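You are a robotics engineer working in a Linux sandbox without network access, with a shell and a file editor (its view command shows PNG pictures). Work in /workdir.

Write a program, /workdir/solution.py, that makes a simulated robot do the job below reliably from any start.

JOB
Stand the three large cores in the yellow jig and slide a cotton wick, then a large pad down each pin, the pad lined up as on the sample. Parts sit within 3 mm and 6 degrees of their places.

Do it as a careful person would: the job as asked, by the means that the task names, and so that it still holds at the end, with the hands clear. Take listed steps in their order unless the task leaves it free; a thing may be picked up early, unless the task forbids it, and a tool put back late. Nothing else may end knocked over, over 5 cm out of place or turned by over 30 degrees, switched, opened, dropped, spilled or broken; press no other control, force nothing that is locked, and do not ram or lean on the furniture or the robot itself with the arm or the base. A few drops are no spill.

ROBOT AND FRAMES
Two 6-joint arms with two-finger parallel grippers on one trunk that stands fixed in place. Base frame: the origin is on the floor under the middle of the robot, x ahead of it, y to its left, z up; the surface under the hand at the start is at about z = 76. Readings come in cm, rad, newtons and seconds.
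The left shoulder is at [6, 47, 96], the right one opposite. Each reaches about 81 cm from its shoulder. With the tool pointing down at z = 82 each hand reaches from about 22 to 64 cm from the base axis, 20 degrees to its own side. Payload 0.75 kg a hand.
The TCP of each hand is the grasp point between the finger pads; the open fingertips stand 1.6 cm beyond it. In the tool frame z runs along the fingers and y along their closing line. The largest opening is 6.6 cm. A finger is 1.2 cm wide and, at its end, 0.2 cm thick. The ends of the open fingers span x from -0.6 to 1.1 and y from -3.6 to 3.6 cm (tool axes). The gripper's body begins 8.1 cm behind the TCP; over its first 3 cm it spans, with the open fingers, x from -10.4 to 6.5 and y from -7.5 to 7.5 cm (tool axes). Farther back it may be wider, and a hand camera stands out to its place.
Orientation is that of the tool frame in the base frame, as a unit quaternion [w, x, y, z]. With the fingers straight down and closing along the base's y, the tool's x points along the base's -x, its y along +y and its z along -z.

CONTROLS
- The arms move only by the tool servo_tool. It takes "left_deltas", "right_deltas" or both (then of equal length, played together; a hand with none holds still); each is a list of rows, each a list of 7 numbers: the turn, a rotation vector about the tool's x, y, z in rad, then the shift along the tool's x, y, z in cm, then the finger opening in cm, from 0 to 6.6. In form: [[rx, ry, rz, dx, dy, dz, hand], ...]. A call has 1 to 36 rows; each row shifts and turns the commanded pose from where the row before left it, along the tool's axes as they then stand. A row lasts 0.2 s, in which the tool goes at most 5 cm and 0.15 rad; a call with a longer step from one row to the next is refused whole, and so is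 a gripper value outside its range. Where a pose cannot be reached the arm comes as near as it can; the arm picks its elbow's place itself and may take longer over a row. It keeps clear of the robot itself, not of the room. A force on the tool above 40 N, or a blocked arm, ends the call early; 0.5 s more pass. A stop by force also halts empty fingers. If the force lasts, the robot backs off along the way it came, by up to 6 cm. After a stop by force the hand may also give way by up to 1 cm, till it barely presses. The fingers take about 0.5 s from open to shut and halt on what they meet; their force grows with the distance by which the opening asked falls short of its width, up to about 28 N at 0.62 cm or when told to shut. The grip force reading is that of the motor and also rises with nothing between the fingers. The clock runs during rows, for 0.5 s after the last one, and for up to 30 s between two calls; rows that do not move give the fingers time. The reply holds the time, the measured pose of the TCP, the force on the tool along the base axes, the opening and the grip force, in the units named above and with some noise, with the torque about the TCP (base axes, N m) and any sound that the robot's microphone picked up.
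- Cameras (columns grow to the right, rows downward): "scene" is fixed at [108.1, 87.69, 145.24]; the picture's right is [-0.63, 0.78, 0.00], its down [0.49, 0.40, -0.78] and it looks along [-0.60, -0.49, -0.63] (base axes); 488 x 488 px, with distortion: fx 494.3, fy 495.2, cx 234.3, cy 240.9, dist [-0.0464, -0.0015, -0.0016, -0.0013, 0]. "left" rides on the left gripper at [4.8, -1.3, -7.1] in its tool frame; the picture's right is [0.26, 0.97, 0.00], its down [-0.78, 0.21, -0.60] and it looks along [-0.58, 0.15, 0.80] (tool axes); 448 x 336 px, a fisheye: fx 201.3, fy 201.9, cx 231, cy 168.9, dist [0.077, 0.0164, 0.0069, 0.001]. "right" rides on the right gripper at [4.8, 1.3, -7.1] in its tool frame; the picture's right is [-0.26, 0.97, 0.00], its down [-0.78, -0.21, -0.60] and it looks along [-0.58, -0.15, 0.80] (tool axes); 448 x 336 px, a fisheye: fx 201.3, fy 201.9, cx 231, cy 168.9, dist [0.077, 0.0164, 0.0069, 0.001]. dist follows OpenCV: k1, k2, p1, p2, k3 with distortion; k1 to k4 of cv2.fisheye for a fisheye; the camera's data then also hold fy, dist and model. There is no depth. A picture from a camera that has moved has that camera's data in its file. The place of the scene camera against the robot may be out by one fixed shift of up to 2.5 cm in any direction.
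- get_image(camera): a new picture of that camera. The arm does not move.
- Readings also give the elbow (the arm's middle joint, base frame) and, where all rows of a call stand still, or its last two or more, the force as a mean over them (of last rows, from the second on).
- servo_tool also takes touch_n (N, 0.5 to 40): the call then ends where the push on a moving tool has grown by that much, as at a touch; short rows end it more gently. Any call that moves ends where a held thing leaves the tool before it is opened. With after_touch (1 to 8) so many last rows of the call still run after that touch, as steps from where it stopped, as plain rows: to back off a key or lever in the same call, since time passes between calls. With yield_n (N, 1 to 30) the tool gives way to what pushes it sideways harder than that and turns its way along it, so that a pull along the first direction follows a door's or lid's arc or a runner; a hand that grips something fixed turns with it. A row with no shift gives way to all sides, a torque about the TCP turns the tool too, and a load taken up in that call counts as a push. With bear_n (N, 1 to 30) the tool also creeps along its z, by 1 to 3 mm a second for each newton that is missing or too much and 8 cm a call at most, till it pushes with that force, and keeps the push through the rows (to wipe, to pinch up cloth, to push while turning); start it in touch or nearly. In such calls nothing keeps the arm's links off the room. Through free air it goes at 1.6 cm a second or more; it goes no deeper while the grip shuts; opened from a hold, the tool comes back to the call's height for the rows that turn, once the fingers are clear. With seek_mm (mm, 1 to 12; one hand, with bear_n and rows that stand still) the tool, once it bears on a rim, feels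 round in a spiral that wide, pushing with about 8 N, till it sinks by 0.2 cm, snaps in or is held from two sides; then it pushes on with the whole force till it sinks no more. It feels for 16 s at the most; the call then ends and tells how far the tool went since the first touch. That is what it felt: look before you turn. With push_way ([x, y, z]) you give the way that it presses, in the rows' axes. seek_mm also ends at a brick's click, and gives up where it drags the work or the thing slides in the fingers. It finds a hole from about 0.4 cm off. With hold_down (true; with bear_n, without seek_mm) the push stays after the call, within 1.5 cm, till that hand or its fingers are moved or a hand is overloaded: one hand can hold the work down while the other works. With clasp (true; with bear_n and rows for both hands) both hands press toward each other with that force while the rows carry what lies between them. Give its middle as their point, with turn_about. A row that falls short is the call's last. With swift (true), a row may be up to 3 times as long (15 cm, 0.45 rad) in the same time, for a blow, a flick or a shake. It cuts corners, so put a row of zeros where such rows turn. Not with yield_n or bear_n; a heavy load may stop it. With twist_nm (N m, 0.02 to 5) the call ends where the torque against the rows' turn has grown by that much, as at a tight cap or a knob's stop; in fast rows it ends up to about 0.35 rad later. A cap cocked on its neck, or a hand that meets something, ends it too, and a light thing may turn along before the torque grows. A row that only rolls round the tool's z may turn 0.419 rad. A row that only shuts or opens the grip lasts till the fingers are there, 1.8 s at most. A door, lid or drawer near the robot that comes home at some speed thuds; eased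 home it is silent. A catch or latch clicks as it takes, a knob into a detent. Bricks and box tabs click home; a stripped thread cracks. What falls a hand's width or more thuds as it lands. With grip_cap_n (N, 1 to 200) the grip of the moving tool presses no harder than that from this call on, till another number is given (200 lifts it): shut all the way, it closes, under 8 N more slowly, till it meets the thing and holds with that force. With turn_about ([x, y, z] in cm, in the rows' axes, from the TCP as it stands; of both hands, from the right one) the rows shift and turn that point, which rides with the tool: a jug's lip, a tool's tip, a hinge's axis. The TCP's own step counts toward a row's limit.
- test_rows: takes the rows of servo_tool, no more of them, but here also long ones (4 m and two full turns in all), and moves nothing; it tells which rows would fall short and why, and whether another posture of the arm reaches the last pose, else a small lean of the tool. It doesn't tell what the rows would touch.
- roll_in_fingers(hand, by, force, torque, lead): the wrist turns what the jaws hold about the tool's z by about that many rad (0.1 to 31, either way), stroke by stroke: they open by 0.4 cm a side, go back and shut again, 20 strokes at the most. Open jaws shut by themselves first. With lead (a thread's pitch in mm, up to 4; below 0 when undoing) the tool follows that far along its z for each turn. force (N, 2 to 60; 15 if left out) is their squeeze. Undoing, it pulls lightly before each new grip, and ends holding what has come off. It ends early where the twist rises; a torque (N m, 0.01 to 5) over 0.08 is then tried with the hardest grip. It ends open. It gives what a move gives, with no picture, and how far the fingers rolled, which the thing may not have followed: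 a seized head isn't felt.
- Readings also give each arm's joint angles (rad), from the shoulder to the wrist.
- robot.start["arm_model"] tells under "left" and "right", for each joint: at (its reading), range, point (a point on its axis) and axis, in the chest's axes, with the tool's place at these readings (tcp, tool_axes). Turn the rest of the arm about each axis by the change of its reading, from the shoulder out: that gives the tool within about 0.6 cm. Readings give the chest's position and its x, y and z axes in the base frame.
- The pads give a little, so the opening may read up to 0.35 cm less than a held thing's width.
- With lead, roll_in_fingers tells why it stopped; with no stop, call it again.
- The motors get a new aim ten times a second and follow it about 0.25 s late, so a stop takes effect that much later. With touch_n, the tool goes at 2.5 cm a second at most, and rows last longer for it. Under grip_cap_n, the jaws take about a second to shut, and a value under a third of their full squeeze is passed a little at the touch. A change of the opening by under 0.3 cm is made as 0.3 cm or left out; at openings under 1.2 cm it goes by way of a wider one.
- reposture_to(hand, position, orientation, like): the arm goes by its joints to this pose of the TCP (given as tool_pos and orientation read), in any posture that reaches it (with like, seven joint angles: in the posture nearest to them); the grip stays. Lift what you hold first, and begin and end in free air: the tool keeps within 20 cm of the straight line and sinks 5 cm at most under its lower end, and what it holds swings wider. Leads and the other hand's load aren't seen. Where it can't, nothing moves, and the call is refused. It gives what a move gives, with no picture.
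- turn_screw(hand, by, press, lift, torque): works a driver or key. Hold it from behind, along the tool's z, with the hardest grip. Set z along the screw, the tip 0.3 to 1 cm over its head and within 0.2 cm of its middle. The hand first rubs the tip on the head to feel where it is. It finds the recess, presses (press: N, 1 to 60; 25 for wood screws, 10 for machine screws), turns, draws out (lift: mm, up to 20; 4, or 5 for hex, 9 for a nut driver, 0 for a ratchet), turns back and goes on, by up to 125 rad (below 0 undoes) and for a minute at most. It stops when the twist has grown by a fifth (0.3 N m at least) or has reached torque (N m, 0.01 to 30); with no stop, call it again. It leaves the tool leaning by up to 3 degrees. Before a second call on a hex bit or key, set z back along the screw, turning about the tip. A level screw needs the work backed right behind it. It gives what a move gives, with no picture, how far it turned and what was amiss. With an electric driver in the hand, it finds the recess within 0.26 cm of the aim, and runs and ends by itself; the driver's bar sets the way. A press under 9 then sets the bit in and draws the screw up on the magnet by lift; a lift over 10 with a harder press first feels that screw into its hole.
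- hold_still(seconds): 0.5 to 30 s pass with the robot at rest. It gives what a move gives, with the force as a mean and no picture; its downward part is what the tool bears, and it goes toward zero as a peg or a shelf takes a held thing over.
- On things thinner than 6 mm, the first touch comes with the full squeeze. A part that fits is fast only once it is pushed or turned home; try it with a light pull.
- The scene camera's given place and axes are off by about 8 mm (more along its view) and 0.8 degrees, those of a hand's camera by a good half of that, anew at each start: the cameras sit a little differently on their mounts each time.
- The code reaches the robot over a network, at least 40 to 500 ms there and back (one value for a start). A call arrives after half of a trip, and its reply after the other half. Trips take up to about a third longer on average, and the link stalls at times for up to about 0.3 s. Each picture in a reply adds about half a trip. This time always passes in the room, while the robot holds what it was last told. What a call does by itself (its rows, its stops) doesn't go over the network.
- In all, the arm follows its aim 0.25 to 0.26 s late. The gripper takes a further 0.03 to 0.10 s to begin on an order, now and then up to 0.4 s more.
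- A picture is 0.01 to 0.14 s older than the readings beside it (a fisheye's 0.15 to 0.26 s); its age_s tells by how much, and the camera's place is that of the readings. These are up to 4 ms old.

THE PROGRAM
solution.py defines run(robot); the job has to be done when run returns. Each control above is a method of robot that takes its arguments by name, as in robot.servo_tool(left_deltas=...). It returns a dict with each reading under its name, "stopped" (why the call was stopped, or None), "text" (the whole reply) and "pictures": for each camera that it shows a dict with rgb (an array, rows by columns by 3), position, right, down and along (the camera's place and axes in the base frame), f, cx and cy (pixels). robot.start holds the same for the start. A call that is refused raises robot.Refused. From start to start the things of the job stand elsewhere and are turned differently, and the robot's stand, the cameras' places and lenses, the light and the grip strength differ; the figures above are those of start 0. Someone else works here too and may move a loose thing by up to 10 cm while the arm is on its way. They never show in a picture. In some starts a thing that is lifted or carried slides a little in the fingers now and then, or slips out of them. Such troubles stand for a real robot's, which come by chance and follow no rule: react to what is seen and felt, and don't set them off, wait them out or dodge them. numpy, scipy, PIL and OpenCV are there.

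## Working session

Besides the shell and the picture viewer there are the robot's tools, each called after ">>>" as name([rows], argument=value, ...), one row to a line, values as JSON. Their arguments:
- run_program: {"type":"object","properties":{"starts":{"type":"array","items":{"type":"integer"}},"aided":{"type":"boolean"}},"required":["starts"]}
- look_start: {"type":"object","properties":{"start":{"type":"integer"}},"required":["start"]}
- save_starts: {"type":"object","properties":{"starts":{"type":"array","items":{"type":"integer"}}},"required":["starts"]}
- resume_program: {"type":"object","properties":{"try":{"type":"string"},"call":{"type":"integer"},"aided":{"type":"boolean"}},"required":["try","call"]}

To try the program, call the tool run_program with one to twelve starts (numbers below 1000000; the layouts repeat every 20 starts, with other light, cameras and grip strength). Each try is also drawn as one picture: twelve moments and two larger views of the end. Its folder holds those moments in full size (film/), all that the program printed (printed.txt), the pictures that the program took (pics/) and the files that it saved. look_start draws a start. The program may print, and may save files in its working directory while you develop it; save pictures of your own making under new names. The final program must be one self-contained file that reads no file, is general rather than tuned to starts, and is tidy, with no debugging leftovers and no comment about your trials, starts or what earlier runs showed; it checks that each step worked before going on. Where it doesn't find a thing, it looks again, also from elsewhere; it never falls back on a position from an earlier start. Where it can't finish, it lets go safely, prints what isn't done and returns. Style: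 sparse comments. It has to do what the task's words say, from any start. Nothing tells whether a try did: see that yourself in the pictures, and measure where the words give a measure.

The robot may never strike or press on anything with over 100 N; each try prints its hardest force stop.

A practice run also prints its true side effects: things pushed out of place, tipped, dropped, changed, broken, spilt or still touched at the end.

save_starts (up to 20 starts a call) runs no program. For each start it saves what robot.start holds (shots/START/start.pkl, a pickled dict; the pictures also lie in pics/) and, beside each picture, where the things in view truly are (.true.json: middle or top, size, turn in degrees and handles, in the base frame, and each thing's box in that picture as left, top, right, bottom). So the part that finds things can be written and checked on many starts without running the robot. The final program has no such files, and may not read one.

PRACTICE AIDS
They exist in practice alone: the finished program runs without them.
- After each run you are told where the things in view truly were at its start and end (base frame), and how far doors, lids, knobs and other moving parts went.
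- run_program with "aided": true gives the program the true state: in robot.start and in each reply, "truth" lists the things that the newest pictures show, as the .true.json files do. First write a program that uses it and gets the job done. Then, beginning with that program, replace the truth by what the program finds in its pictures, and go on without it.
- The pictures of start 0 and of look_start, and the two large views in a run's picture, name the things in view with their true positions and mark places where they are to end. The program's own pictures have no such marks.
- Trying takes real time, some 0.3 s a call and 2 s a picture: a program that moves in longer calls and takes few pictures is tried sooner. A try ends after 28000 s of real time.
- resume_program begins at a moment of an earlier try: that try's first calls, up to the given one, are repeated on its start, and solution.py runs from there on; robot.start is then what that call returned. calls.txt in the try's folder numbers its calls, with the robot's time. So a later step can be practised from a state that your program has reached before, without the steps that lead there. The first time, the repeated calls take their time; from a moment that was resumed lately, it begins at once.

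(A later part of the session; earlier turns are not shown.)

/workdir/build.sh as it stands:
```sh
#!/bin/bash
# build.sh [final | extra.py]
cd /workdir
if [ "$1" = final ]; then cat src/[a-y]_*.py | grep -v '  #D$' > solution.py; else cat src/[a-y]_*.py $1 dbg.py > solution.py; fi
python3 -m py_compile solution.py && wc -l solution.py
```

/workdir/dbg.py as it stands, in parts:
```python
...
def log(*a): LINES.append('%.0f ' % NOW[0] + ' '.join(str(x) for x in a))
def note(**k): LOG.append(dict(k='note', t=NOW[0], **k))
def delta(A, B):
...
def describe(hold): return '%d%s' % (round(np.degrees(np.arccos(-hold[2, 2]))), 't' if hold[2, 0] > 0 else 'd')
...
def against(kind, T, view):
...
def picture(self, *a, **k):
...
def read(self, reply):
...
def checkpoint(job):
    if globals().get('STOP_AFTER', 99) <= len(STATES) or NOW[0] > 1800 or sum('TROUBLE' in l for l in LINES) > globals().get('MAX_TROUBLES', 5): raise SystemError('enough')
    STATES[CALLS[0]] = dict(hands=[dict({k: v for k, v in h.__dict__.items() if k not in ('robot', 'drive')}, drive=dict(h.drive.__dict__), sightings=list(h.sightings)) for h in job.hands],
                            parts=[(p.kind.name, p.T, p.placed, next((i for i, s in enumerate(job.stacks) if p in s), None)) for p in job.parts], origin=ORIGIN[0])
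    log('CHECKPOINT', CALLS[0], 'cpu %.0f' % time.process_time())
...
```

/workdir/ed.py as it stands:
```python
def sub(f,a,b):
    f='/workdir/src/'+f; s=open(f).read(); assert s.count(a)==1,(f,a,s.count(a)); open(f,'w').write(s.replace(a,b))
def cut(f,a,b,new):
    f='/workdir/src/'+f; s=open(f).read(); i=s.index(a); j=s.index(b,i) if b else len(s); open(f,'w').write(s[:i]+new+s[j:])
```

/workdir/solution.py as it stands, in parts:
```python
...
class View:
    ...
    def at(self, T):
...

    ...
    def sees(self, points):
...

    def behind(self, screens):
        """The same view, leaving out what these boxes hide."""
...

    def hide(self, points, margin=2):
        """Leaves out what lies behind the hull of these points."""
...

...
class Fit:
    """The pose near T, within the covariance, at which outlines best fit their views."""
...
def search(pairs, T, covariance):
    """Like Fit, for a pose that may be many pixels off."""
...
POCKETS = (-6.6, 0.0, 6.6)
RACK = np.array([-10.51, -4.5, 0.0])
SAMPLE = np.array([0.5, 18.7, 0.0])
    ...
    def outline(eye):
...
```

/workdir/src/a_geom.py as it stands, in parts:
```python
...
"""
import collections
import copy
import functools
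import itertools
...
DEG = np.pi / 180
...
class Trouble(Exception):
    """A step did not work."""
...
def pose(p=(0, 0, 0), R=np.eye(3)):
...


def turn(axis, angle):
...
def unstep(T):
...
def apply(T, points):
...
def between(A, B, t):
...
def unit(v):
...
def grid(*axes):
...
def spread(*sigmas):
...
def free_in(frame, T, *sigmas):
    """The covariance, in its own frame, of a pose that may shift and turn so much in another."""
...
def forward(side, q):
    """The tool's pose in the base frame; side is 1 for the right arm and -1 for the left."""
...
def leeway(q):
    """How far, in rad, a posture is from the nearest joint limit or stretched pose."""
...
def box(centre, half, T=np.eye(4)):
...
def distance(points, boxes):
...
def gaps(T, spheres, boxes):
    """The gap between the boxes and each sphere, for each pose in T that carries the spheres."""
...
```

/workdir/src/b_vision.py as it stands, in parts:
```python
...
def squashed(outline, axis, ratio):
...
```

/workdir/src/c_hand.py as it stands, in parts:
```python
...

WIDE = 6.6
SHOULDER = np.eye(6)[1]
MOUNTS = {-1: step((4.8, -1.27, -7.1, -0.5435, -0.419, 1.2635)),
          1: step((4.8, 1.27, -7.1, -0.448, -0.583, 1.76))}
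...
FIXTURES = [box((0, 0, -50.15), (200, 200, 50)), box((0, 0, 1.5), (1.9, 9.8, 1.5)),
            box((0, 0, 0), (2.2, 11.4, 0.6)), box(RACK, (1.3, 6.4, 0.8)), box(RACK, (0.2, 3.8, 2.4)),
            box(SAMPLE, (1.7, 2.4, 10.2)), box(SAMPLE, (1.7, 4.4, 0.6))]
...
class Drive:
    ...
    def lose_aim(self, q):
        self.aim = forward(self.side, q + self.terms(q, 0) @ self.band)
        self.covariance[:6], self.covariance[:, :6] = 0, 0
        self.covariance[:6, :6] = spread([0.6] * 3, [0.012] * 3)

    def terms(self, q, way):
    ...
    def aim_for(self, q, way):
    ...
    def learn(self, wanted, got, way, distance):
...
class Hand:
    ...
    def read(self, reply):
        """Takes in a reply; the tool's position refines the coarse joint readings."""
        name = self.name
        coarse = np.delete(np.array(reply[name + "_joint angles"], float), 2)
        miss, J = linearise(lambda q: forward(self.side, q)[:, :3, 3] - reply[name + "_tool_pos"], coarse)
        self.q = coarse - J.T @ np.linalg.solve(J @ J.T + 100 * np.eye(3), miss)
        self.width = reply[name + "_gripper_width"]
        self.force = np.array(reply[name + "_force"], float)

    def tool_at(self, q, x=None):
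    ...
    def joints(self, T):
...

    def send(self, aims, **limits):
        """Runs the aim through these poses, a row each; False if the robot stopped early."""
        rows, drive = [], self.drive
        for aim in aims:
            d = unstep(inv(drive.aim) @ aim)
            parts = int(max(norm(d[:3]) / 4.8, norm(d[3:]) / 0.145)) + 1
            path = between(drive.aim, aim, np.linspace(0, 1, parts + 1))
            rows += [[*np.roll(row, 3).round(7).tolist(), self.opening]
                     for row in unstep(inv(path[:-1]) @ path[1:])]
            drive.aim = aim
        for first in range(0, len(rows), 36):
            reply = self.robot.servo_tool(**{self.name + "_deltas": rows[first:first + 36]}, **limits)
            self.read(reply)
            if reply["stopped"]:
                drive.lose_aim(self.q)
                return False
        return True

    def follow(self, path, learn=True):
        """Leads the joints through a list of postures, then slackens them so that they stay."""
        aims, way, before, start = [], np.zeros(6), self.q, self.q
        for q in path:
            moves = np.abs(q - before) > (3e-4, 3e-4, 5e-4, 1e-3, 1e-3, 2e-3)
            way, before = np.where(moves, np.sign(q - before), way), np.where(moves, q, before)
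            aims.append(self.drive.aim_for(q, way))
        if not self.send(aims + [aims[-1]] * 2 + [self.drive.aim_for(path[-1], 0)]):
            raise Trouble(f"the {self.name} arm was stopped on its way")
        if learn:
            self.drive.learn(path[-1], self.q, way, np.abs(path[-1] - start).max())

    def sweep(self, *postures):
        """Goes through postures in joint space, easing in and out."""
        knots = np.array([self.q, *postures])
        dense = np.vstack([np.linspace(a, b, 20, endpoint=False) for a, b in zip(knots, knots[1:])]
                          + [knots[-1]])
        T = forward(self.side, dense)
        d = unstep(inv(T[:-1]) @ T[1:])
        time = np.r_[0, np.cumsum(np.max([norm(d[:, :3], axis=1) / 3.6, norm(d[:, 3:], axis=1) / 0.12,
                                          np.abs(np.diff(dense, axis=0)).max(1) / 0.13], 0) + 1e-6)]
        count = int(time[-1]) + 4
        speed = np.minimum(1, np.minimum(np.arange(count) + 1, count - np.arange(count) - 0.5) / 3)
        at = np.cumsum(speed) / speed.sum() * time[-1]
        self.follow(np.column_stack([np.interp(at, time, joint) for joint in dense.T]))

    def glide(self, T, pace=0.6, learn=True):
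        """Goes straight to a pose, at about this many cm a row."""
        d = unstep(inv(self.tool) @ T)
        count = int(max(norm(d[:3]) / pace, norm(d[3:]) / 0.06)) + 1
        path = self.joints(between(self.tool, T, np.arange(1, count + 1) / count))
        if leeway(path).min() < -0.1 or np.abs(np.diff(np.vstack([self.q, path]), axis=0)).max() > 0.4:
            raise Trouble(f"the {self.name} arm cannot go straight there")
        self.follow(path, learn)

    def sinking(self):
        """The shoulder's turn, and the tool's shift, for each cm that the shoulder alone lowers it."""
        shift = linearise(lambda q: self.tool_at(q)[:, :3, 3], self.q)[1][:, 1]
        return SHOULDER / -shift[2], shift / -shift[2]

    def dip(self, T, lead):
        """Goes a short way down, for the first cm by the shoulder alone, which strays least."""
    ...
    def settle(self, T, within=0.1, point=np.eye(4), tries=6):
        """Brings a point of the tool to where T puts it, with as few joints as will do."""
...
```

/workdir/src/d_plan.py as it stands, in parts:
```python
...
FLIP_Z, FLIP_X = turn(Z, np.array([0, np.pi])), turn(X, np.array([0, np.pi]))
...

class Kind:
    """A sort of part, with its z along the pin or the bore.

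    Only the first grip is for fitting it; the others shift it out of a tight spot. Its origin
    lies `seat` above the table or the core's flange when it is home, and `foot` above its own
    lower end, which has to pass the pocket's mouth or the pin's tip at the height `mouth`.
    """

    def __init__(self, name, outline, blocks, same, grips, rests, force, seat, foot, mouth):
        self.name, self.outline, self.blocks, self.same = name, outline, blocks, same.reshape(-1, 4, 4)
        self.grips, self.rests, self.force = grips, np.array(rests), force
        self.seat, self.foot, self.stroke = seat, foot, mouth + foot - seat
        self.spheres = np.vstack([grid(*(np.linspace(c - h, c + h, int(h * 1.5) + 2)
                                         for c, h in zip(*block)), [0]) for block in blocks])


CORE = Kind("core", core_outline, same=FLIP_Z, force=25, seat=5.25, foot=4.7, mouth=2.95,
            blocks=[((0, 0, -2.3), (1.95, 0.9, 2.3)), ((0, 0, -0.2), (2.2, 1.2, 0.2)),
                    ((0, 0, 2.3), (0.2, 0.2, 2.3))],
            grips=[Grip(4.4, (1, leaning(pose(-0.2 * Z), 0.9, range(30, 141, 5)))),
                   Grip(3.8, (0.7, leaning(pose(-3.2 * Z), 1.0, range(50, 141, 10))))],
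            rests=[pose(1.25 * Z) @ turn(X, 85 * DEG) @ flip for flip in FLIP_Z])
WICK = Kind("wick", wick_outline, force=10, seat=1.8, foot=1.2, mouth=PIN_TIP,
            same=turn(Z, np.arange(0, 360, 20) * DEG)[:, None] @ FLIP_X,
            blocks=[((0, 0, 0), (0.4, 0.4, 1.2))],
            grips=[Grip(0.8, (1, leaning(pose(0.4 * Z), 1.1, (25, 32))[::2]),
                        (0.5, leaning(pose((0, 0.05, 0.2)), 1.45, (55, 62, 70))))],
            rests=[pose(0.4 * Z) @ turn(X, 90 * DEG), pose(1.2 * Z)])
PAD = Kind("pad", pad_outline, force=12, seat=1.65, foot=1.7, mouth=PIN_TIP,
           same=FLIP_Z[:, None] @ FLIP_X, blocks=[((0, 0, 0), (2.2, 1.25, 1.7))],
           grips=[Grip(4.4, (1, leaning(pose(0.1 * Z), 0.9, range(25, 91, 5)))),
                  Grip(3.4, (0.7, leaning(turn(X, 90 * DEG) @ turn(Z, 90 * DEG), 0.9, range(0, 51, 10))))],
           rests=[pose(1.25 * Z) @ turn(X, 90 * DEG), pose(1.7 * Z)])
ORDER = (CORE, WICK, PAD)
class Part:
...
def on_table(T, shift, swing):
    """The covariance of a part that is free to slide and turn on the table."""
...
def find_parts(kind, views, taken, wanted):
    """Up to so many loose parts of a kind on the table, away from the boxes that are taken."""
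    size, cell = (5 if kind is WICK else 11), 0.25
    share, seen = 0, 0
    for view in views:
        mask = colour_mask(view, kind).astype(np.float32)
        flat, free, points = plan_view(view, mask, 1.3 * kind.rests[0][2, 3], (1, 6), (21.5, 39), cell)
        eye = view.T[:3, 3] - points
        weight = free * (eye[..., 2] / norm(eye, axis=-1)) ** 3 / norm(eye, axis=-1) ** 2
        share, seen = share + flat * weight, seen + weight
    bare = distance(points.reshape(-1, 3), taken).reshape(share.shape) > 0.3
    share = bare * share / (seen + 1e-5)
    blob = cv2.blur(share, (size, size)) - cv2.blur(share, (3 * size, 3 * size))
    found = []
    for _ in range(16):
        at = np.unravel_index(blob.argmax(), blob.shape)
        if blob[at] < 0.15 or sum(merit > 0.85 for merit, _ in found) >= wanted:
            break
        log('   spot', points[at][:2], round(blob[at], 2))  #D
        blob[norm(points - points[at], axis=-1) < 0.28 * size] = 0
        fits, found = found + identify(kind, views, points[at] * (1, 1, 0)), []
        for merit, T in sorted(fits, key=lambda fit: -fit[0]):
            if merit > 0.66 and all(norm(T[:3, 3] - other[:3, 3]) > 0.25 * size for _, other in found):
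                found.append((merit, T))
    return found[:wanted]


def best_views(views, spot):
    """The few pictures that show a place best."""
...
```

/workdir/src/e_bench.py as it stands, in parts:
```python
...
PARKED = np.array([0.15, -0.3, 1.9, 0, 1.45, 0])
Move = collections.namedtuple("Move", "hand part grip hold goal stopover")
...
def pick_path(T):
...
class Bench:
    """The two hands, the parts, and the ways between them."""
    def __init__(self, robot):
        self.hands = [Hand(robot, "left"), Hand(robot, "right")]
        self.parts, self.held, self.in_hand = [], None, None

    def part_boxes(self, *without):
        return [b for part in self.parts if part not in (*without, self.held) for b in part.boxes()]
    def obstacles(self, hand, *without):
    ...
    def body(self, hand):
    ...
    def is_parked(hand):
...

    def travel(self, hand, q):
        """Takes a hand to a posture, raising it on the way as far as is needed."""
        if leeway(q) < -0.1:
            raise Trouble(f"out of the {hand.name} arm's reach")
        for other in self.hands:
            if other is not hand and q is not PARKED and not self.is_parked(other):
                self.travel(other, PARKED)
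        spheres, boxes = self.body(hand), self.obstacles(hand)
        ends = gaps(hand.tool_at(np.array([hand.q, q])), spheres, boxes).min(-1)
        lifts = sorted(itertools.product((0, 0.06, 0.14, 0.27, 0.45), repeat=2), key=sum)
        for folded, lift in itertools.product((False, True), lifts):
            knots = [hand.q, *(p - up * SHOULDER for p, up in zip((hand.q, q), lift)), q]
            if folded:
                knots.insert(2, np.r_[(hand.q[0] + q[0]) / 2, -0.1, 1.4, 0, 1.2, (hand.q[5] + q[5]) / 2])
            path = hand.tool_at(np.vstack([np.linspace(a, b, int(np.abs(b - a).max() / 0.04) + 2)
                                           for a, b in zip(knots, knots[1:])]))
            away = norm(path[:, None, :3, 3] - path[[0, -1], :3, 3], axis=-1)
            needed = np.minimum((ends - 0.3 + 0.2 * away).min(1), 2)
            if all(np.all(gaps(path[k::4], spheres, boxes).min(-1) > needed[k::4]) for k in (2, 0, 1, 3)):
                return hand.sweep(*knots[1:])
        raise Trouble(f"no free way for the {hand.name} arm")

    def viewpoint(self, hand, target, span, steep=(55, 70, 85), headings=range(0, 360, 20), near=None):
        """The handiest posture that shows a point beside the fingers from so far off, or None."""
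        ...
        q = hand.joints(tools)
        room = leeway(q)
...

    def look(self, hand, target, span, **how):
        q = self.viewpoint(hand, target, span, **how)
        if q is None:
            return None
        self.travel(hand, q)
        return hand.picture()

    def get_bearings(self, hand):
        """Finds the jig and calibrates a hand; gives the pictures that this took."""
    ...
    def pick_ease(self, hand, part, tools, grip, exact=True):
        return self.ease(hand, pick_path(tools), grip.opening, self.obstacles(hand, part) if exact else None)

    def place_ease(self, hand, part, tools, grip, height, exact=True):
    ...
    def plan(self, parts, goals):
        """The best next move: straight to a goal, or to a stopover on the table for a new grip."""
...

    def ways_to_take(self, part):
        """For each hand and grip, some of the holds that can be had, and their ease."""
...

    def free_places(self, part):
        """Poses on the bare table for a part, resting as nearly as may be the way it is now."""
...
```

```bash
cd /workdir; export OMP_NUM_THREADS=1; python3 - <<'E'
from ed import *
sub('a_geom.py','import collections\nimport copy','import collections\nimport contextlib\nimport copy')
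sub('c_hand.py','''        self.aim = forward(self.side, q + self.terms(q, 0) @ self.band)
        self.covariance[:6], self.covariance[:, :6] = 0, 0
        self.covariance[:6, :6] = spread([0.6] * 3, [0.012] * 3)''','''        self.aim = forward(self.side, q + 0.5 * self.terms(q, 0) @ self.band)
        self.covariance[:6], self.covariance[:, :6] = 0, 0
        self.covariance[:6, :6] = spread([0.4] * 3, [0.008] * 3)''')
sub('c_hand.py','''        self.width = reply[name + "_gripper_width"]
        self.force = np.array(reply[name + "_force"], float)
''','''        self.width, self.pinch = reply[name + "_gripper_width"], reply[name + "_finger_force"]
        self.force = np.array(reply[name + "_force"], float)  #D
''')
cut('c_hand.py','    def send(self','    def sweep','''    def send(self, aims, **limits):
        """Runs the aim through these poses, a row each; tells why if the robot stopped early."""
        rows, drive = [], self.drive
        for aim in aims:
            d = unstep(inv(drive.aim) @ aim)
            parts = int(max(norm(d[:3]) / 4.8, norm(d[3:]) / 0.145)) + 1
            path = between(drive.aim, aim, np.linspace(0, 1, parts + 1))
            rows += [[*np.roll(row, 3).round(7).tolist(), self.opening]
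                     for row in unstep(inv(path[:-1]) @ path[1:])]
            drive.aim = aim
        for first in range(0, len(rows), 36):
            try:
                reply = self.robot.servo_tool(**{self.name + "_deltas": rows[first:first + 36]}, **limits)
                self.read(reply)
            except self.robot.Refused as refusal:
                reply = {"stopped": f"refused: {refusal}"}
            if reply["stopped"]:
                drive.lose_aim(self.q)
                return reply["stopped"]
        return None

    def follow(self, path, learn=True, resumes=3):
        """Leads the joints through a list of postures, then slackens them so that they stay."""
        aims, way, before, start = [], np.zeros(6), self.q, self.q
        for q in path:
            moves = np.abs(q - before) > (3e-4, 3e-4, 5e-4, 1e-3, 1e-3, 2e-3)
            way, before = np.where(moves, np.sign(q - before), way), np.where(moves, q, before)
            aims.append(self.drive.aim_for(q, way))
        stopped = self.send(aims + [aims[-1]] * 2 + [self.drive.aim_for(path[-1], 0)])
        if stopped and "left the tool" in stopped and resumes:
            # Foam that yields in the fingers can be reported as lost while it is still there.
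            self.grip(self.opening)
            if self.pinch > FIRM:
                return self.follow(path[norm(path - self.q, axis=1).argmin():], learn, resumes - 1)
        if stopped:
            raise Trouble(f"the {self.name} arm {stopped}")
        if learn:
            self.drive.learn(path[-1], self.q, way, np.abs(path[-1] - start).max())

''')
sub('c_hand.py','WIDE = 6.6\n','WIDE = 6.6\nFIRM = 0.7  # The least grip force, in N, that shows something between resting fingers.\n')
cut('c_hand.py','    def glide(self','    def sinking','''    def straight(self, T, pace=0.6):
        """The postures on a straight way to a pose, about so many cm apart, or None."""
        d = unstep(inv(self.tool) @ T)
        count = int(max(norm(d[:3]) / pace, norm(d[3:]) / 0.06)) + 1
        path = self.joints(between(self.tool, T, np.arange(1, count + 1) / count))
        if leeway(path).min() > -0.1 and np.abs(np.diff(np.vstack([self.q, path]), axis=0)).max() < 0.4:
            return path
        return None

    def glide(self, T, pace=0.6, learn=True):
        path = self.straight(T, pace)
        if path is None:
            raise Trouble(f"the {self.name} arm cannot go straight to its aim")
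        self.follow(path, learn)

    def withdraw(self, shift):
        """Shifts the hand as far along a vector as the arm can follow."""
        for share in (1, 0.75, 0.5, 0.25):
            path = self.straight(pose(share * shift) @ self.tool, 0.7)
            if path is not None:
                return self.follow(path)

''')
# kinds
cut('d_plan.py','class Kind:','CORE = Kind','''class Kind:
    """A sort of part, with its z along the pin or the bore.

    Only the first grip is for fitting it; the others shift it out of a tight spot. Its origin
    lies `seat` above the table or the core's flange when it is home, and `foot` above its own
    lower end, which has to pass the pocket's mouth or the pin's tip at the height `mouth`.
    """

    def __init__(self, name, outline, blocks, same, grips, rests, force, seat, foot, mouth):
        self.name, self.outline, self.blocks, self.same = name, outline, blocks, same.reshape(-1, 4, 4)
        self.grips, self.rests, self.force = grips, np.array(rests), force
        self.seat, self.foot, self.stroke = seat, foot, mouth + foot - seat
        self.spheres = np.vstack([grid(*(np.linspace(c - h, c + h, int(h * 1.5) + 2)
                                         for c, h in zip(*block)), [0]) for block in blocks])


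''')
sub('d_plan.py','PAD = Kind("pad", pad_outline, force=12, seat=1.65,','PAD = Kind("pad", pad_outline, force=12, seat=1.72,')
sub('d_plan.py','if merit > 0.66 and all(','if merit > (0.72 if kind is PAD else 0.66) and all(')
# bench
cut('e_bench.py','    def travel(self','    def viewpoint','''    def route(self, hand, q):
        """Postures that lead to another, drawn back or raised as far as is needed; None if there are none."""
        spheres, boxes = self.body(hand), self.obstacles(hand)
        ends = gaps(hand.tool_at(np.array([hand.q, q])), spheres, boxes).min(-1)
        back = hand.straight(hand.tool @ pose(-5 * Z))
        lifts = sorted(itertools.product((0, 0.06, 0.14, 0.27, 0.45), repeat=2), key=sum)
        starts = [hand.q] if back is None else [hand.q, back[-1]]
        for folded, start, lift in itertools.product((False, True), starts, lifts):
            knots = [hand.q, start, *(p - up * SHOULDER for p, up in zip((start, q), lift)), q]
            if folded:
                knots.insert(3, np.r_[(start[0] + q[0]) / 2, -0.1, 1.4, 0, 1.2, (start[5] + q[5]) / 2])
            path = hand.tool_at(np.vstack([np.linspace(a, b, int(np.abs(b - a).max() / 0.04) + 2)
                                           for a, b in zip(knots, knots[1:])]))
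            away = norm(path[:, None, :3, 3] - path[[0, -1], :3, 3], axis=-1)
            needed = np.minimum((ends - 0.3 + 0.2 * away).min(1), 2)
            if all(np.all(gaps(path[k::4], spheres, boxes).min(-1) > needed[k::4]) for k in (2, 0, 1, 3)):
                return knots[1:]
        return None

    def travel(self, hand, q):
        """Takes a hand to a posture, with the other one out of the way."""
        for other in self.hands:
            if other is not hand and q is not PARKED and not self.is_parked(other):
                self.travel(other, PARKED)
        knots = self.route(hand, q) if leeway(q) > -0.1 else None
        if knots is None:
            raise Trouble(f"there is no free way for the {hand.name} arm")
        hand.sweep(*knots)

''')
sub('e_bench.py','''        if q is None:
            return None
        self.travel(hand, q)''','''        if q is None or self.route(hand, q) is None:
            return None
        self.travel(hand, q)''')
sub('e_bench.py','''        self.parts, self.held, self.in_hand = [], None, None
''','''        self.parts, self.held, self.in_hand = [], None, None
        self.setbacks, self.random = 0, np.random.default_rng(0)
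''')
sub('e_bench.py','''        return self.ease(hand, pick_path(tools), grip.opening, self.obstacles(hand, part) if exact else None)
''','''        ease = self.ease(hand, pick_path(tools), grip.opening, self.obstacles(hand, part) if exact else None)
        # After setbacks in a row, chance has a say, so that what failed is not just tried again.
        return ease * self.random.uniform(1 - np.clip(0.25 * (self.setbacks - 1), 0, 0.7), 1, ease.shape)
''')
sub('e_bench.py','''    def ways_to_take(self, part):''','''    def plan_adjustment(self, part, goal):
        """The handiest way to take hold of a part that is in its pocket or on its pin already."""
        grip = part.kind.grips[0]
        holds = (part.kind.same[:, None] @ grip.holds).reshape(-1, 4, 4)
        ease = np.array([self.pick_ease(hand, part, part.T @ holds, grip) for hand in self.hands])
        h, k = np.unravel_index((ease * np.tile(grip.merit, len(part.kind.same))).argmax(), ease.shape)
        if ease[h, k] < 0:
            raise Trouble(f"a {part.kind.name} cannot be taken hold of to put it right")
        return Move(self.hands[h], part, grip, holds[k], goal, None)

    def ways_to_take(self, part):''')
E
cat > src/f_job.py <<'E'

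# ---------------------------------------------------------------- the job

SCREENS = [FIXTURES[1], box(SAMPLE + 5 * Z, (1.2, 2.2, 3.5))]
SEATS = [pose((0, y, CORE.seat)) @ turn(Z, 90 * DEG) for y in POCKETS]
PEGS = [pose(RACK + (0, y, 1.8)) for y in (-3.6, 0, 3.6)]
PINCH = pose((0.3, 0, 1))
ROLL = spread(0, 0, 0, 0, 0, 0.1)  # An oval part may roll as the fingers shut on it.
SEATED = spread(0.12, 0.12, 0.25, 0.03, 0.03, 0.12)
MAX_STEPS, MAX_SETBACKS = 50, 8


def misfit(T, goal):
    """How far a part is from its goal: sideways and upward in cm, in tilt and turn in degrees."""
    d = inv(goal) @ T
    swing = np.arctan2(d[1, 0], d[0, 0]) / DEG
    return norm(d[:2, 3]), (T - goal)[2, 3], np.arccos(min(abs(d[2, 2]), 1)) / DEG, abs((swing + 90) % 180 - 90)


def is_home(kind, T, goal):
    return np.all(np.less(misfit(T, goal), (0.35, 0.3, 6, 91 if kind is WICK else 3.5)))


def is_entered(kind, T, goal):
    """Whether a part is in its pocket or on its pin, home or not."""
    return np.all(np.less(misfit(T, goal), (0.7, kind.stroke, 20, 91)))


def perches(kind, goal):
    """Where a part may have come to rest: at its goal, turned about its pin, or on top of the wick."""
    if kind is not PAD:
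        return [goal]
    return [pose(up * Z) @ goal @ turn(Z, yaw * DEG) for up in (0, 2.9) for yaw in (0, 30, -30, 60, -60, 90)]


class Job(Bench):
    def __init__(self, robot):
        super().__init__(robot)
        self.parts, self.stacks = [Part(WICK, peg) for peg in PEGS], [[] for _ in POCKETS]
        self.move, self.gripped, self.glimpses = None, None, []

    def goal(self, index, kind):
        return SEATS[index] if kind is CORE else self.stacks[index][0].T @ pose(kind.seat * Z)

    def waiting(self, kind):
        """The stacks that need a part of this kind next."""
        return [index for index, stack in enumerate(self.stacks) if len(stack) == ORDER.index(kind)]

    def loose(self, kind):
        return [part for part in self.parts if part.kind is kind and not part.placed]

    def missing(self, kind):
        return len(POCKETS) - sum(part.kind is kind for part in self.parts)

    # ------------------------------------------------------------ seeing

    def screened(self, view, part=None):
        """A view without what the other parts and the fixtures hide."""
        boxes = self.part_boxes(part) + (SCREENS if part else SCREENS[1:])
        return view.behind(boxes + view.screens)

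    def locate(self, part, views, T, covariance, method=search):
        fit = method([(self.screened(view, part), part.kind.outline) for view in views], T, covariance)
        log('  locate', part.kind.name, [v.n for v in views], 'sup %.2f n %d' % (fit.support, fit.count), 'moved', delta(T, fit.T), 'true', against(part.kind, fit.T, views[-1]))  #D
        note(what='fit', kind=part.kind.name, views=[v.n for v in views], Ts=[v.T for v in views], T=fit.T, prior=T, screens=[self.screened(v, part).screens for v in views])  #D
        return fit

    def look_closely(self, hand, point):
        """Pictures of a point from two sides."""
        hand.opening = WIDE
        views = [self.look(hand, point, 14, steep=(30, 45), headings=side * np.arange(15, 90, 15)) for side in (-1, 1)]
        return [view for view in views if view]

    def confirm(self, hand, part, views, places, covariance):
        """Finds a part at one of the places where it may be, looking again from elsewhere if need be."""
        for again in (False, True):
            views = self.look_closely(hand, places[0][:3, 3]) if again else views
            fits = []
            for place in places if views else []:
                fits.append(self.locate(part, views, place, covariance))
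                if fits[-1].support > 0.7:
                    break
            best = max(fits, key=lambda fit: fit.support, default=None)
            if best and best.support > 0.57:
                part.T = best.T
                return
        self.lose(part, "is not where it was put")

    def survey(self, views):
        """Checks the parts on the table against these pictures and adds those that are missing."""
        for part in self.loose(CORE) + self.loose(PAD):
            near = best_views(views, part.T[:3, 3])
            if near and part.T[2, 3] < 3:
                fit = self.locate(part, near, part.T, on_table(part.T, 0.3, 0.1), Fit)
                part.T = fit.T
                if fit.support < 0.6:
                    self.parts.remove(part)
        for peg in PEGS:
            wick, near = Part(WICK, peg), best_views(views, peg[:3, 3])
            if near and self.missing(WICK) and np.all(distance(peg[None, :3, 3], self.part_boxes()) > 0.5):
                if self.locate(wick, near, peg, on_table(peg, 0.1, 0.01), Fit).support > 0.55:
                    self.parts.append(wick)
        screens = [b for part in self.parts if part.placed for b in part.boxes()] + SCREENS
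        for kind in (CORE, PAD, WICK):
            if self.missing(kind):
                found = find_parts(kind, [view.behind(screens) for view in views],
                                   FIXTURES[1:] + self.part_boxes(), self.missing(kind))
                log(kind.name, [(round(m, 2), T[:2, 3].round(1), against(kind, T, views[0])) for m, T in found])  #D
                self.parts += [Part(kind, T) for _, T in found]

    def hunt(self, place):
        """Looks for missing parts round a place, then all over the table, then more closely."""
        for span, spots in ((20, place[:2] + grid((-4, 4), (-5, 5))), (27, grid((-11, 8), (-22, -5, 12, 28))),
                            (16, grid((-15, -5, 7), range(-26, 35, 12)))):
            if not any(self.missing(kind) for kind in ORDER):
                return
            views = []
            for hand in sorted(self.hands, key=Bench.is_parked):
                hand.opening = WIDE
                views += [self.look(hand, (x, y, 0), span, steep=(60, 75, 88))
                          for x, y in spots if (y < 0) == (hand.side > 0)]
            if any(views):
                self.survey([view for view in views if view])

    def is_holding(self, hand):
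        return hand.width > self.move.grip.width / 2 and hand.pinch > FIRM

    def track(self, hand):
        """Takes a picture, and follows how the held part sits in the fingers, where it may slide."""
        view, kind = hand.picture(), self.held.kind
        if not self.is_holding(hand):
            raise Trouble(f"the {kind.name} has left the fingers")
        ratio = min(hand.width / self.move.grip.width, 1) if kind is PAD else 1
        glimpse = (view.at(hand.mount), squashed(kind.outline, self.in_hand[1, :3], ratio))
        T, doubt = self.gripped
        if self.glimpses:
            fit = Fit([glimpse], self.in_hand, free_in(PINCH, T, [0.04] * 3, [0.02] * 3), (2, 2))
        else:
            fit = search([glimpse], T, doubt)
        log('  track', view.n, 'sup %.2f n %d' % (fit.support, fit.count), hand.width, hand.pinch)  #D
        if fit.support < 0.72:
            loose = free_in(PINCH, self.in_hand, 0.35, 0.04, 0.35, 0.02, 0.12, 0.02) + ROLL
            slid = search([glimpse], self.in_hand, loose)
            log('    slid', 'sup %.2f n %d' % (slid.support, slid.count), delta(self.in_hand, slid.T))  #D
            if slid.support > max(0.62, fit.support + 0.2):
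                T, doubt = self.gripped = self.in_hand, loose
                fit, self.in_hand, self.glimpses = slid, slid.T, []
        if fit.support > 0.5:
            self.glimpses = self.glimpses[-2:] + [glimpse]
            self.in_hand = Fit(self.glimpses, T, doubt, (2, 2), start=fit.T).T
        log('    in hand', self.in_hand[:3, 3].round(2), delta(T, self.in_hand), against(self.held.kind, hand.tool @ self.in_hand, view))  #D
        note(what='fit', kind=self.held.kind.name, views=[view.n], Ts=[view.T], T=hand.tool @ self.in_hand, prior=T, screens=[[]], ratio=ratio)  #D
        return view.behind(Part(kind, hand.tool @ self.in_hand).boxes(0.1))

    # ------------------------------------------------------------ taking and laying down

    def lose(self, part, why):
        self.parts.remove(part)
        raise Trouble(f"a {part.kind.name} {why}")

    def approach(self, hand, part, grip, hold):
        """Brings the open fingers round a part, looking at it on the way."""
        start, views = part.T, []
        doubt = on_table(start, *((0.25, 0.1) if part.kind is WICK else (0.5, 0.12)))
        hand.opening = grip.opening
        self.travel(hand, hand.joints(start @ hold @ pose(-7 * Z)))
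        for back in (3, 0):
            views.append(hand.picture())
            fit = self.locate(part, views, start, doubt)
            if fit.support < 0.55:
                self.lose(part, "is not where it was")
            part.T = fit.T
            if misfit(part.T, start)[0] > 0.6 and self.pick_ease(hand, part, (part.T @ hold)[None], grip) < 0:
                raise Trouble(f"a {part.kind.name} has to be taken another way")
            hand.glide(part.T @ hold @ pose(-back * Z), 0.6 + 0.2 * back)
        hand.settle(part.T @ hold, 0.12)
        part.T = self.locate(part, views + [hand.picture()], part.T, doubt / 4, Fit).T

    def clasp(self, hand, part, grip, squeeze=0.25):
        """Shuts the fingers on a part; the foam pad is only squeezed by a share of its width."""
        T = inv(hand.tool) @ part.T
        width = grip.width * (1 - squeeze) if part.kind is PAD else grip.width - 0.1
        hand.grip(width if part.kind is PAD else 0, grip_cap_n=part.kind.force)
        log('  grip', hand.width, hand.pinch, hand.force)  #D
        if not self.is_holding(hand) or not width - 0.4 < hand.width < grip.width + 0.3:
            raise Trouble(f"a {part.kind.name} was missed by the fingers")
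        self.held, self.in_hand, self.glimpses = part, pose(-T[1, 3] * Y) @ T, []
        self.gripped = self.in_hand, free_in(PINCH, self.in_hand, 0.07, 0.03, 0.07, 0.015, 0.025, 0.015) + ROLL

    def tool_for(self, T, height=0.0):
        return pose(height * Z) @ T @ inv(self.in_hand)

    def release(self, hand, places, covariance):
        """Lets go, draws back, and looks how the part has come to rest."""
        part, self.held = self.held, None
        part.T = places[0]
        hand.grip(self.move.grip.opening)
        hand.withdraw(-4 * hand.tool[:3, 2])
        self.confirm(hand, part, [hand.picture()], places, covariance)

    def lay_down(self, hand, place):
        self.travel(hand, hand.joints(self.tool_for(place, 2.5)))
        self.track(hand)
        hand.glide(self.tool_for(place, 0.7))
        with contextlib.suppress(Trouble):
            hand.glide(self.tool_for(place, -0.1), 0.3, learn=False)
        self.release(hand, [place], on_table(place, 0.4, 0.12))

    # ------------------------------------------------------------ fitting

    def facing(self, hand, goal):
        """Of the like ways for the held part to sit at a goal, the one that suits the arm best."""
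        kind = self.held.kind
        ways = goal @ kind.same
        ease = self.place_ease(hand, self.held, ways @ inv(self.in_hand), self.move.grip, kind.stroke)
        if ease.max() < 0:
            raise Trouble(f"the {kind.name} cannot be fitted as it is held")
        return ways[ease.argmax()]

    def vantage(self, hand, view, over, side, outline, T):
        """A tool pose to one side of another, from where the hand and its load hide little of a thing."""
        across = over[:3, 1]
        ahead, aside = grid((0, 2.5, 4, -3), (0, 1, 2, 3)).T
        tools = pose(np.outer(ahead, np.cross(Z, across)) * np.sign(np.cross(Z, across) @ over[:3, 2])
                     + np.outer(side * aside, across)) @ over
        q = hand.joints(tools)
        able = (leeway(q) > 0.03) & (np.abs(q - q[0]).max(1) < 0.7)
        able &= gaps(tools, self.body(hand), self.obstacles(hand)).min(1) > 0.7
        merit = 0.12 * aside - 0.04 * np.abs(ahead)
        for k, tool in enumerate(tools):
            there = view.at(tool @ hand.mount).behind(Part(self.held.kind, tool @ self.in_hand).boxes(0.1))
            merit[k] += there.sees(apply(T, outline((inv(T) @ there.T)[:3, 3])[:, :3])).mean()
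        log('  vantage', ahead[np.where(able, merit, -1).argmax()], aside[np.where(able, merit, -1).argmax()], np.where(able, merit, -1).max().round(2))  #D
        return tools[np.where(able, merit, -1).argmax()]

    def sight(self, hand, view, goal, core):
        """Looks at a pocket or a pin from both sides, and gives the goal as this hand sees it."""
        kind, views = self.held.kind, []
        thing = (core_outline, core.T) if core else (station_outline, np.eye(4))
        for side in (-1, 1):
            tool = self.vantage(hand, view, self.tool_for(goal, kind.stroke + 1.2), side, *thing)
            self.travel(hand, hand.joints(tool))
            views.append(self.track(hand))
        if core is None:
            fit = Fit([(self.screened(view), station_outline) for view in views], np.eye(4),
                      free_in(goal, np.eye(4), [0.15] * 3, [0.006] * 3), (4, 3, 2, 2))
            log('  station', 'sup %.2f n %d' % (fit.support, fit.count), delta(goal, fit.T @ goal))  #D
            return fit.T @ goal
        fit = self.locate(core, views, core.T, spread([0.15] * 3, [0.015] * 3))
        if fit.support < 0.5:
            return goal
        goal, core.T = fit.T @ inv(core.T) @ goal, fit.T
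        return goal

    def height_over(self, hand, goal):
        return (hand.tool @ self.in_hand - goal)[2, 3]

    def enter(self, hand, goal, core):
        """Gets the held part into its pocket or over its pin; gives the goal as last seen."""
        view = self.track(hand)
        kind, gap = self.held.kind, 0.4
        goal = nominal = self.facing(hand, goal)
        foot = pose(-kind.foot * np.sign(goal[2, 2]) * Z)
        for shift in (0, 0, 0.12, -0.12, 0.2, -0.2):
            goal = self.sight(hand, view, goal if core else nominal, core)
            # The line of sight is the least certain direction, so later tries feel along it.
            aim = pose(shift * unit((goal - hand.tool @ hand.mount)[:3, 3] * (1, 1, 0))) @ goal
            hand.glide(self.tool_for(goal, kind.stroke + gap + 0.3), 0.7)
            for _ in range(2):
                before = self.in_hand
                over = pose(-gap * hand.sinking()[1]) @ self.tool_for(aim, kind.stroke)
                hand.settle(over, 0.07 if kind is WICK else 0.1, self.in_hand @ foot, tries=8)
                self.track(hand)
                if norm((before @ foot - self.in_hand @ foot)[:3, 3]) < 0.08:
                    break
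            log('  over', delta(goal @ foot, hand.tool @ self.in_hand @ foot) - np.r_[kind.stroke * Z, 0, 0, 0])  #D
            hand.dip(self.tool_for(aim, kind.stroke - 1.1), gap + 0.2)
            if kind is PAD:
                self.track(hand)
            log('  dipped', delta(goal @ foot, hand.tool @ self.in_hand @ foot) - np.r_[kind.stroke * Z, 0, 0, 0], hand.force)  #D
            if self.height_over(hand, goal) < kind.stroke - 0.55:
                return goal
            hand.glide(pose(1.5 * Z) @ hand.tool, 0.5, learn=False)
        raise Trouble(f"the {kind.name} does not go in")

    def slide_home(self, hand, goal):
        """Lowers the held part to its seat in stages, easing it where it catches."""
        heights = [h for h in (2.4, 1.2) if h < self.height_over(hand, goal) - 0.4] + [-0.15]
        nudges = [0.15 * X, -0.15 * X, 0.15 * Y, -0.15 * Y]
        while heights:
            with contextlib.suppress(Trouble):
                hand.glide(self.tool_for(goal, heights[0]), 0.35, learn=False)
            log('  down', heights[0], delta(goal, hand.tool @ self.in_hand), hand.force, hand.width, hand.pinch)  #D
            if self.height_over(hand, goal) < heights[0] + 0.55:
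                heights.pop(0)
            elif not nudges:
                return
            else:
                with contextlib.suppress(Trouble):
                    hand.glide(pose(nudges.pop()) @ self.tool_for(goal, heights[0] + 0.3), 0.3, learn=False)

    def fit(self, hand, part, index):
        """Carries the held part to a stack and slides it down."""
        core = None if part.kind is CORE else self.stacks[index][0]
        goal = self.enter(hand, self.goal(index, part.kind), core)
        if part.kind is PAD:
            # A squeezed pad's bore is too narrow for the wick.
            hand.settle(self.tool_for(goal, 3.3), 0.15, self.in_hand, tries=3)
            hand.grip(self.move.grip.width - 0.25)
        self.slide_home(hand, goal)

    def adjust(self, hand, part, index):
        """Turns and presses home a part that is in its pocket or on its pin already."""
        ways = self.goal(index, part.kind) @ part.kind.same
        goal = ways[(ways[:, :3, :3] * part.T[:3, :3]).sum((1, 2)).argmax()]
        self.track(hand)
        height = max(self.height_over(hand, goal), 0) + 0.15
        with contextlib.suppress(Trouble):
            hand.glide(self.tool_for(goal, height), 0.35, learn=False)
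            hand.settle(self.tool_for(goal, height), 0.1, self.in_hand, tries=3)
        self.slide_home(hand, goal)

    def move_one(self, kind):
        """Fits one more part of a kind, puts one right, or lays one down where it can be taken better."""
        indices, parts = self.waiting(kind), self.loose(kind)
        goals = [self.goal(index, kind) for index in indices]
        amiss = [(part, k) for part in parts for k, goal in enumerate(goals) if is_entered(kind, part.T, goal)]
        self.move = self.plan_adjustment(*amiss[0]) if amiss else self.plan(parts, goals)
        hand, part, grip, hold, k, stopover = self.move
        log('MOVE', kind.name, hand.name, part.T[:2, 3].round(1), grip.width, describe(hold), goals[k][1, 3].round(1) if stopover is None else stopover[:2, 3].round(0), 'ADJUST' * bool(amiss))  #D
        self.approach(hand, part, grip, hold)
        if amiss:
            self.clasp(hand, part, grip, squeeze=0.12)
            self.adjust(hand, part, indices[k])
        else:
            self.clasp(hand, part, grip)
            hand.glide(pose(3.5 * Z) @ hand.tool, 0.5)
            if stopover is not None:
                return self.lay_down(hand, stopover)
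            self.fit(hand, part, indices[k])
        goal = self.goal(indices[k], kind)
        places = perches(kind, goal)
        if kind is CORE and (hand.tool @ self.in_hand)[:3, 0] @ goal[:3, 0] < 0:
            places = [goal @ FLIP_Z[1]]
        self.release(hand, places, SEATED)
        log('  misfit', np.round(misfit(part.T, goal), 2))  #D
        if not is_home(kind, part.T, goal):
            raise Trouble(f"a {kind.name} does not sit right yet")
        self.stacks[indices[k]].append(part)
        part.placed, self.setbacks = True, 0

    # ------------------------------------------------------------ the course of the work

    def free_hand(self):
        """Lays down what is still held after a step has gone wrong, and draws the hand back."""
        hand, part, grip = self.move.hand, self.held, self.move.grip
        if part is not None and self.is_holding(hand):
            hand.withdraw(max(11 - (hand.tool @ self.in_hand)[2, 3], 1) * Z if abs(hand.tool[0, 3]) < 4 else 2 * Z)
            places = self.free_places(part)
            ease = self.place_ease(hand, part, places @ inv(self.in_hand), grip, 2)
            self.lay_down(hand, places[(ease - 0.01 * norm(places[:, :3, 3] - hand.tool[:3, 3], axis=1)).argmax()])
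        elif hand.opening < grip.opening or part is not None:
            if part is not None:
                self.parts.remove(part)
            self.held = None
            hand.grip(grip.opening)
            hand.withdraw(-4 * hand.tool[:3, 2])

    def inspect(self):
        """Looks over the finished stacks; a pad that is amiss is taken off the list of those done."""
        for index, stack in enumerate(self.stacks):
            hand, pad = self.hands[int(POCKETS[index] < 0)], stack.pop()
            pad.placed, goal = False, self.goal(index, PAD)
            views = self.look_closely(hand, goal[:3, 3]) or self.look_closely(self.hands[hand.side < 0], goal[:3, 3])
            self.confirm(hand, pad, views, perches(PAD, goal), SEATED)
            log('  INSPECT', np.round(misfit(pad.T, goal), 2))  #D
            if not is_home(PAD, pad.T, goal):
                raise Trouble("a pad has shifted on its pin")
            stack.append(pad)
            pad.placed = True

    def begin(self):
        self.survey([view for hand in self.hands for view in self.get_bearings(hand)])

    def work(self):
        """Goes on until every stack is seen to be right; tells whether it got there."""
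        self.begin()
        for _ in range(MAX_STEPS):
            try:
                if self.move:
                    self.free_hand()
                self.hunt(self.move.hand.tool[:3, 3] if self.move else RACK)
                checkpoint(self)  #D
                if all(len(stack) == len(ORDER) for stack in self.stacks):
                    self.inspect()
                    return True
                kind = next(kind for kind in ORDER if self.waiting(kind))
                if not self.loose(kind):
                    raise Trouble(f"a {kind.name} cannot be found")
                self.move_one(kind)
            except Trouble as trouble:
                print(f"Setback: {trouble}.")
                log('TROUBLE', trouble)  #D
                self.setbacks += 1
                if self.setbacks > MAX_SETBACKS:
                    break
        return False

    def stand_down(self):
        """Lets go of whatever is held, as low as it can be brought, and parks both hands."""
        if self.held is not None:
            with contextlib.suppress(Trouble):
                self.free_hand()
        if self.held is not None:
            hand, self.held = self.move.hand, None
            aim = hand.drive.aim
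            hand.send([pose(-hand.tool[2, 3] * Z) @ aim], touch_n=12)
            hand.grip(self.move.grip.opening)
        for hand in sorted(self.hands, key=Bench.is_parked):
            with contextlib.suppress(Trouble):
                if self.route(hand, PARKED) is None:
                    hand.withdraw(-6 * hand.tool[:3, 2])
                self.travel(hand, PARKED)


def run(robot):
    job, done = Job(robot), False
    try:
        done = job.work()
    except (Trouble, np.linalg.LinAlgError) as trouble:
        print(f"Stopping: {trouble}.")
    job.stand_down()
    if done:
        print("Done: each of the three cores stands in the jig with its wick and its pad.")
        return
    print("The job is not finished.")
    for number, stack in enumerate(job.stacks, 1):
        if len(stack) < len(ORDER):
            print(f"Pocket {number} from the right lacks its " + ", ".join(k.name for k in ORDER[len(stack):]) + ".")
E
python3 - <<'E'
s=open('/workdir/dbg.py').read()
s=s.replace("MAX_TROUBLES', 5)","MAX_TROUBLES', 4)")
open('/workdir/dbg.py','w').write(s)
E
./build.sh; python3 -m pyflakes solution.py 2>/dev/null | head
```

```text
1594 solution.py
```

```bash
cd /workdir; export OMP_NUM_THREADS=1; python3 - <<'E'
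from ed import *
sub('f_job.py','''def is_home(kind, T, goal):
    return np.all(np.less(misfit(T, goal), (0.35, 0.3, 6, 91 if kind is WICK else 3.5)))''','''def is_home(kind, T, goal, slack=1.0):
    return np.all(np.less(misfit(T, goal), slack * np.array([0.35, 0.3, 6, 91 if kind is WICK else 3.5])))''')
sub('f_job.py','if not is_home(PAD, pad.T, goal):','if not is_home(PAD, pad.T, goal, slack=1.3):')
sub('f_job.py','''        if not self.is_holding(hand) or not width - 0.4 <''','''        if not width - 0.4 <''')
sub('f_job.py','''            hand.withdraw(max(11 - (hand.tool @ self.in_hand)[2, 3], 1) * Z if abs(hand.tool[0, 3]) < 4 else 2 * Z)
''','''            hand.withdraw(np.clip(12.5 - (hand.tool @ self.in_hand)[2, 3], 1, 6) * Z)
''')
sub('f_job.py','''        if part.kind is PAD:
            # A squeezed pad's bore is too narrow for the wick.
            hand.settle(self.tool_for(goal, 3.3), 0.15, self.in_hand, tries=3)
            hand.grip(self.move.grip.width - 0.25)
''','''        if part.kind is PAD:
            hand.settle(self.tool_for(goal, 3.3), 0.15, self.in_hand, tries=3)
''')
sub('f_job.py','''        heights = [h for h in (2.4, 1.2) if''','''        if self.held.kind is PAD:
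            hand.grip(self.move.grip.width - 0.25)  # A squeezed pad's bore is too narrow for the wick.
        heights = [h for h in (2.4, 1.2) if''')
sub('f_job.py','''        self.track(hand)
        height = max(''','''        height = max(''')
sub('f_job.py','squeeze=0.12)','squeeze=0.14)')
E
./build.sh
```

```text
1593 solution.py
```

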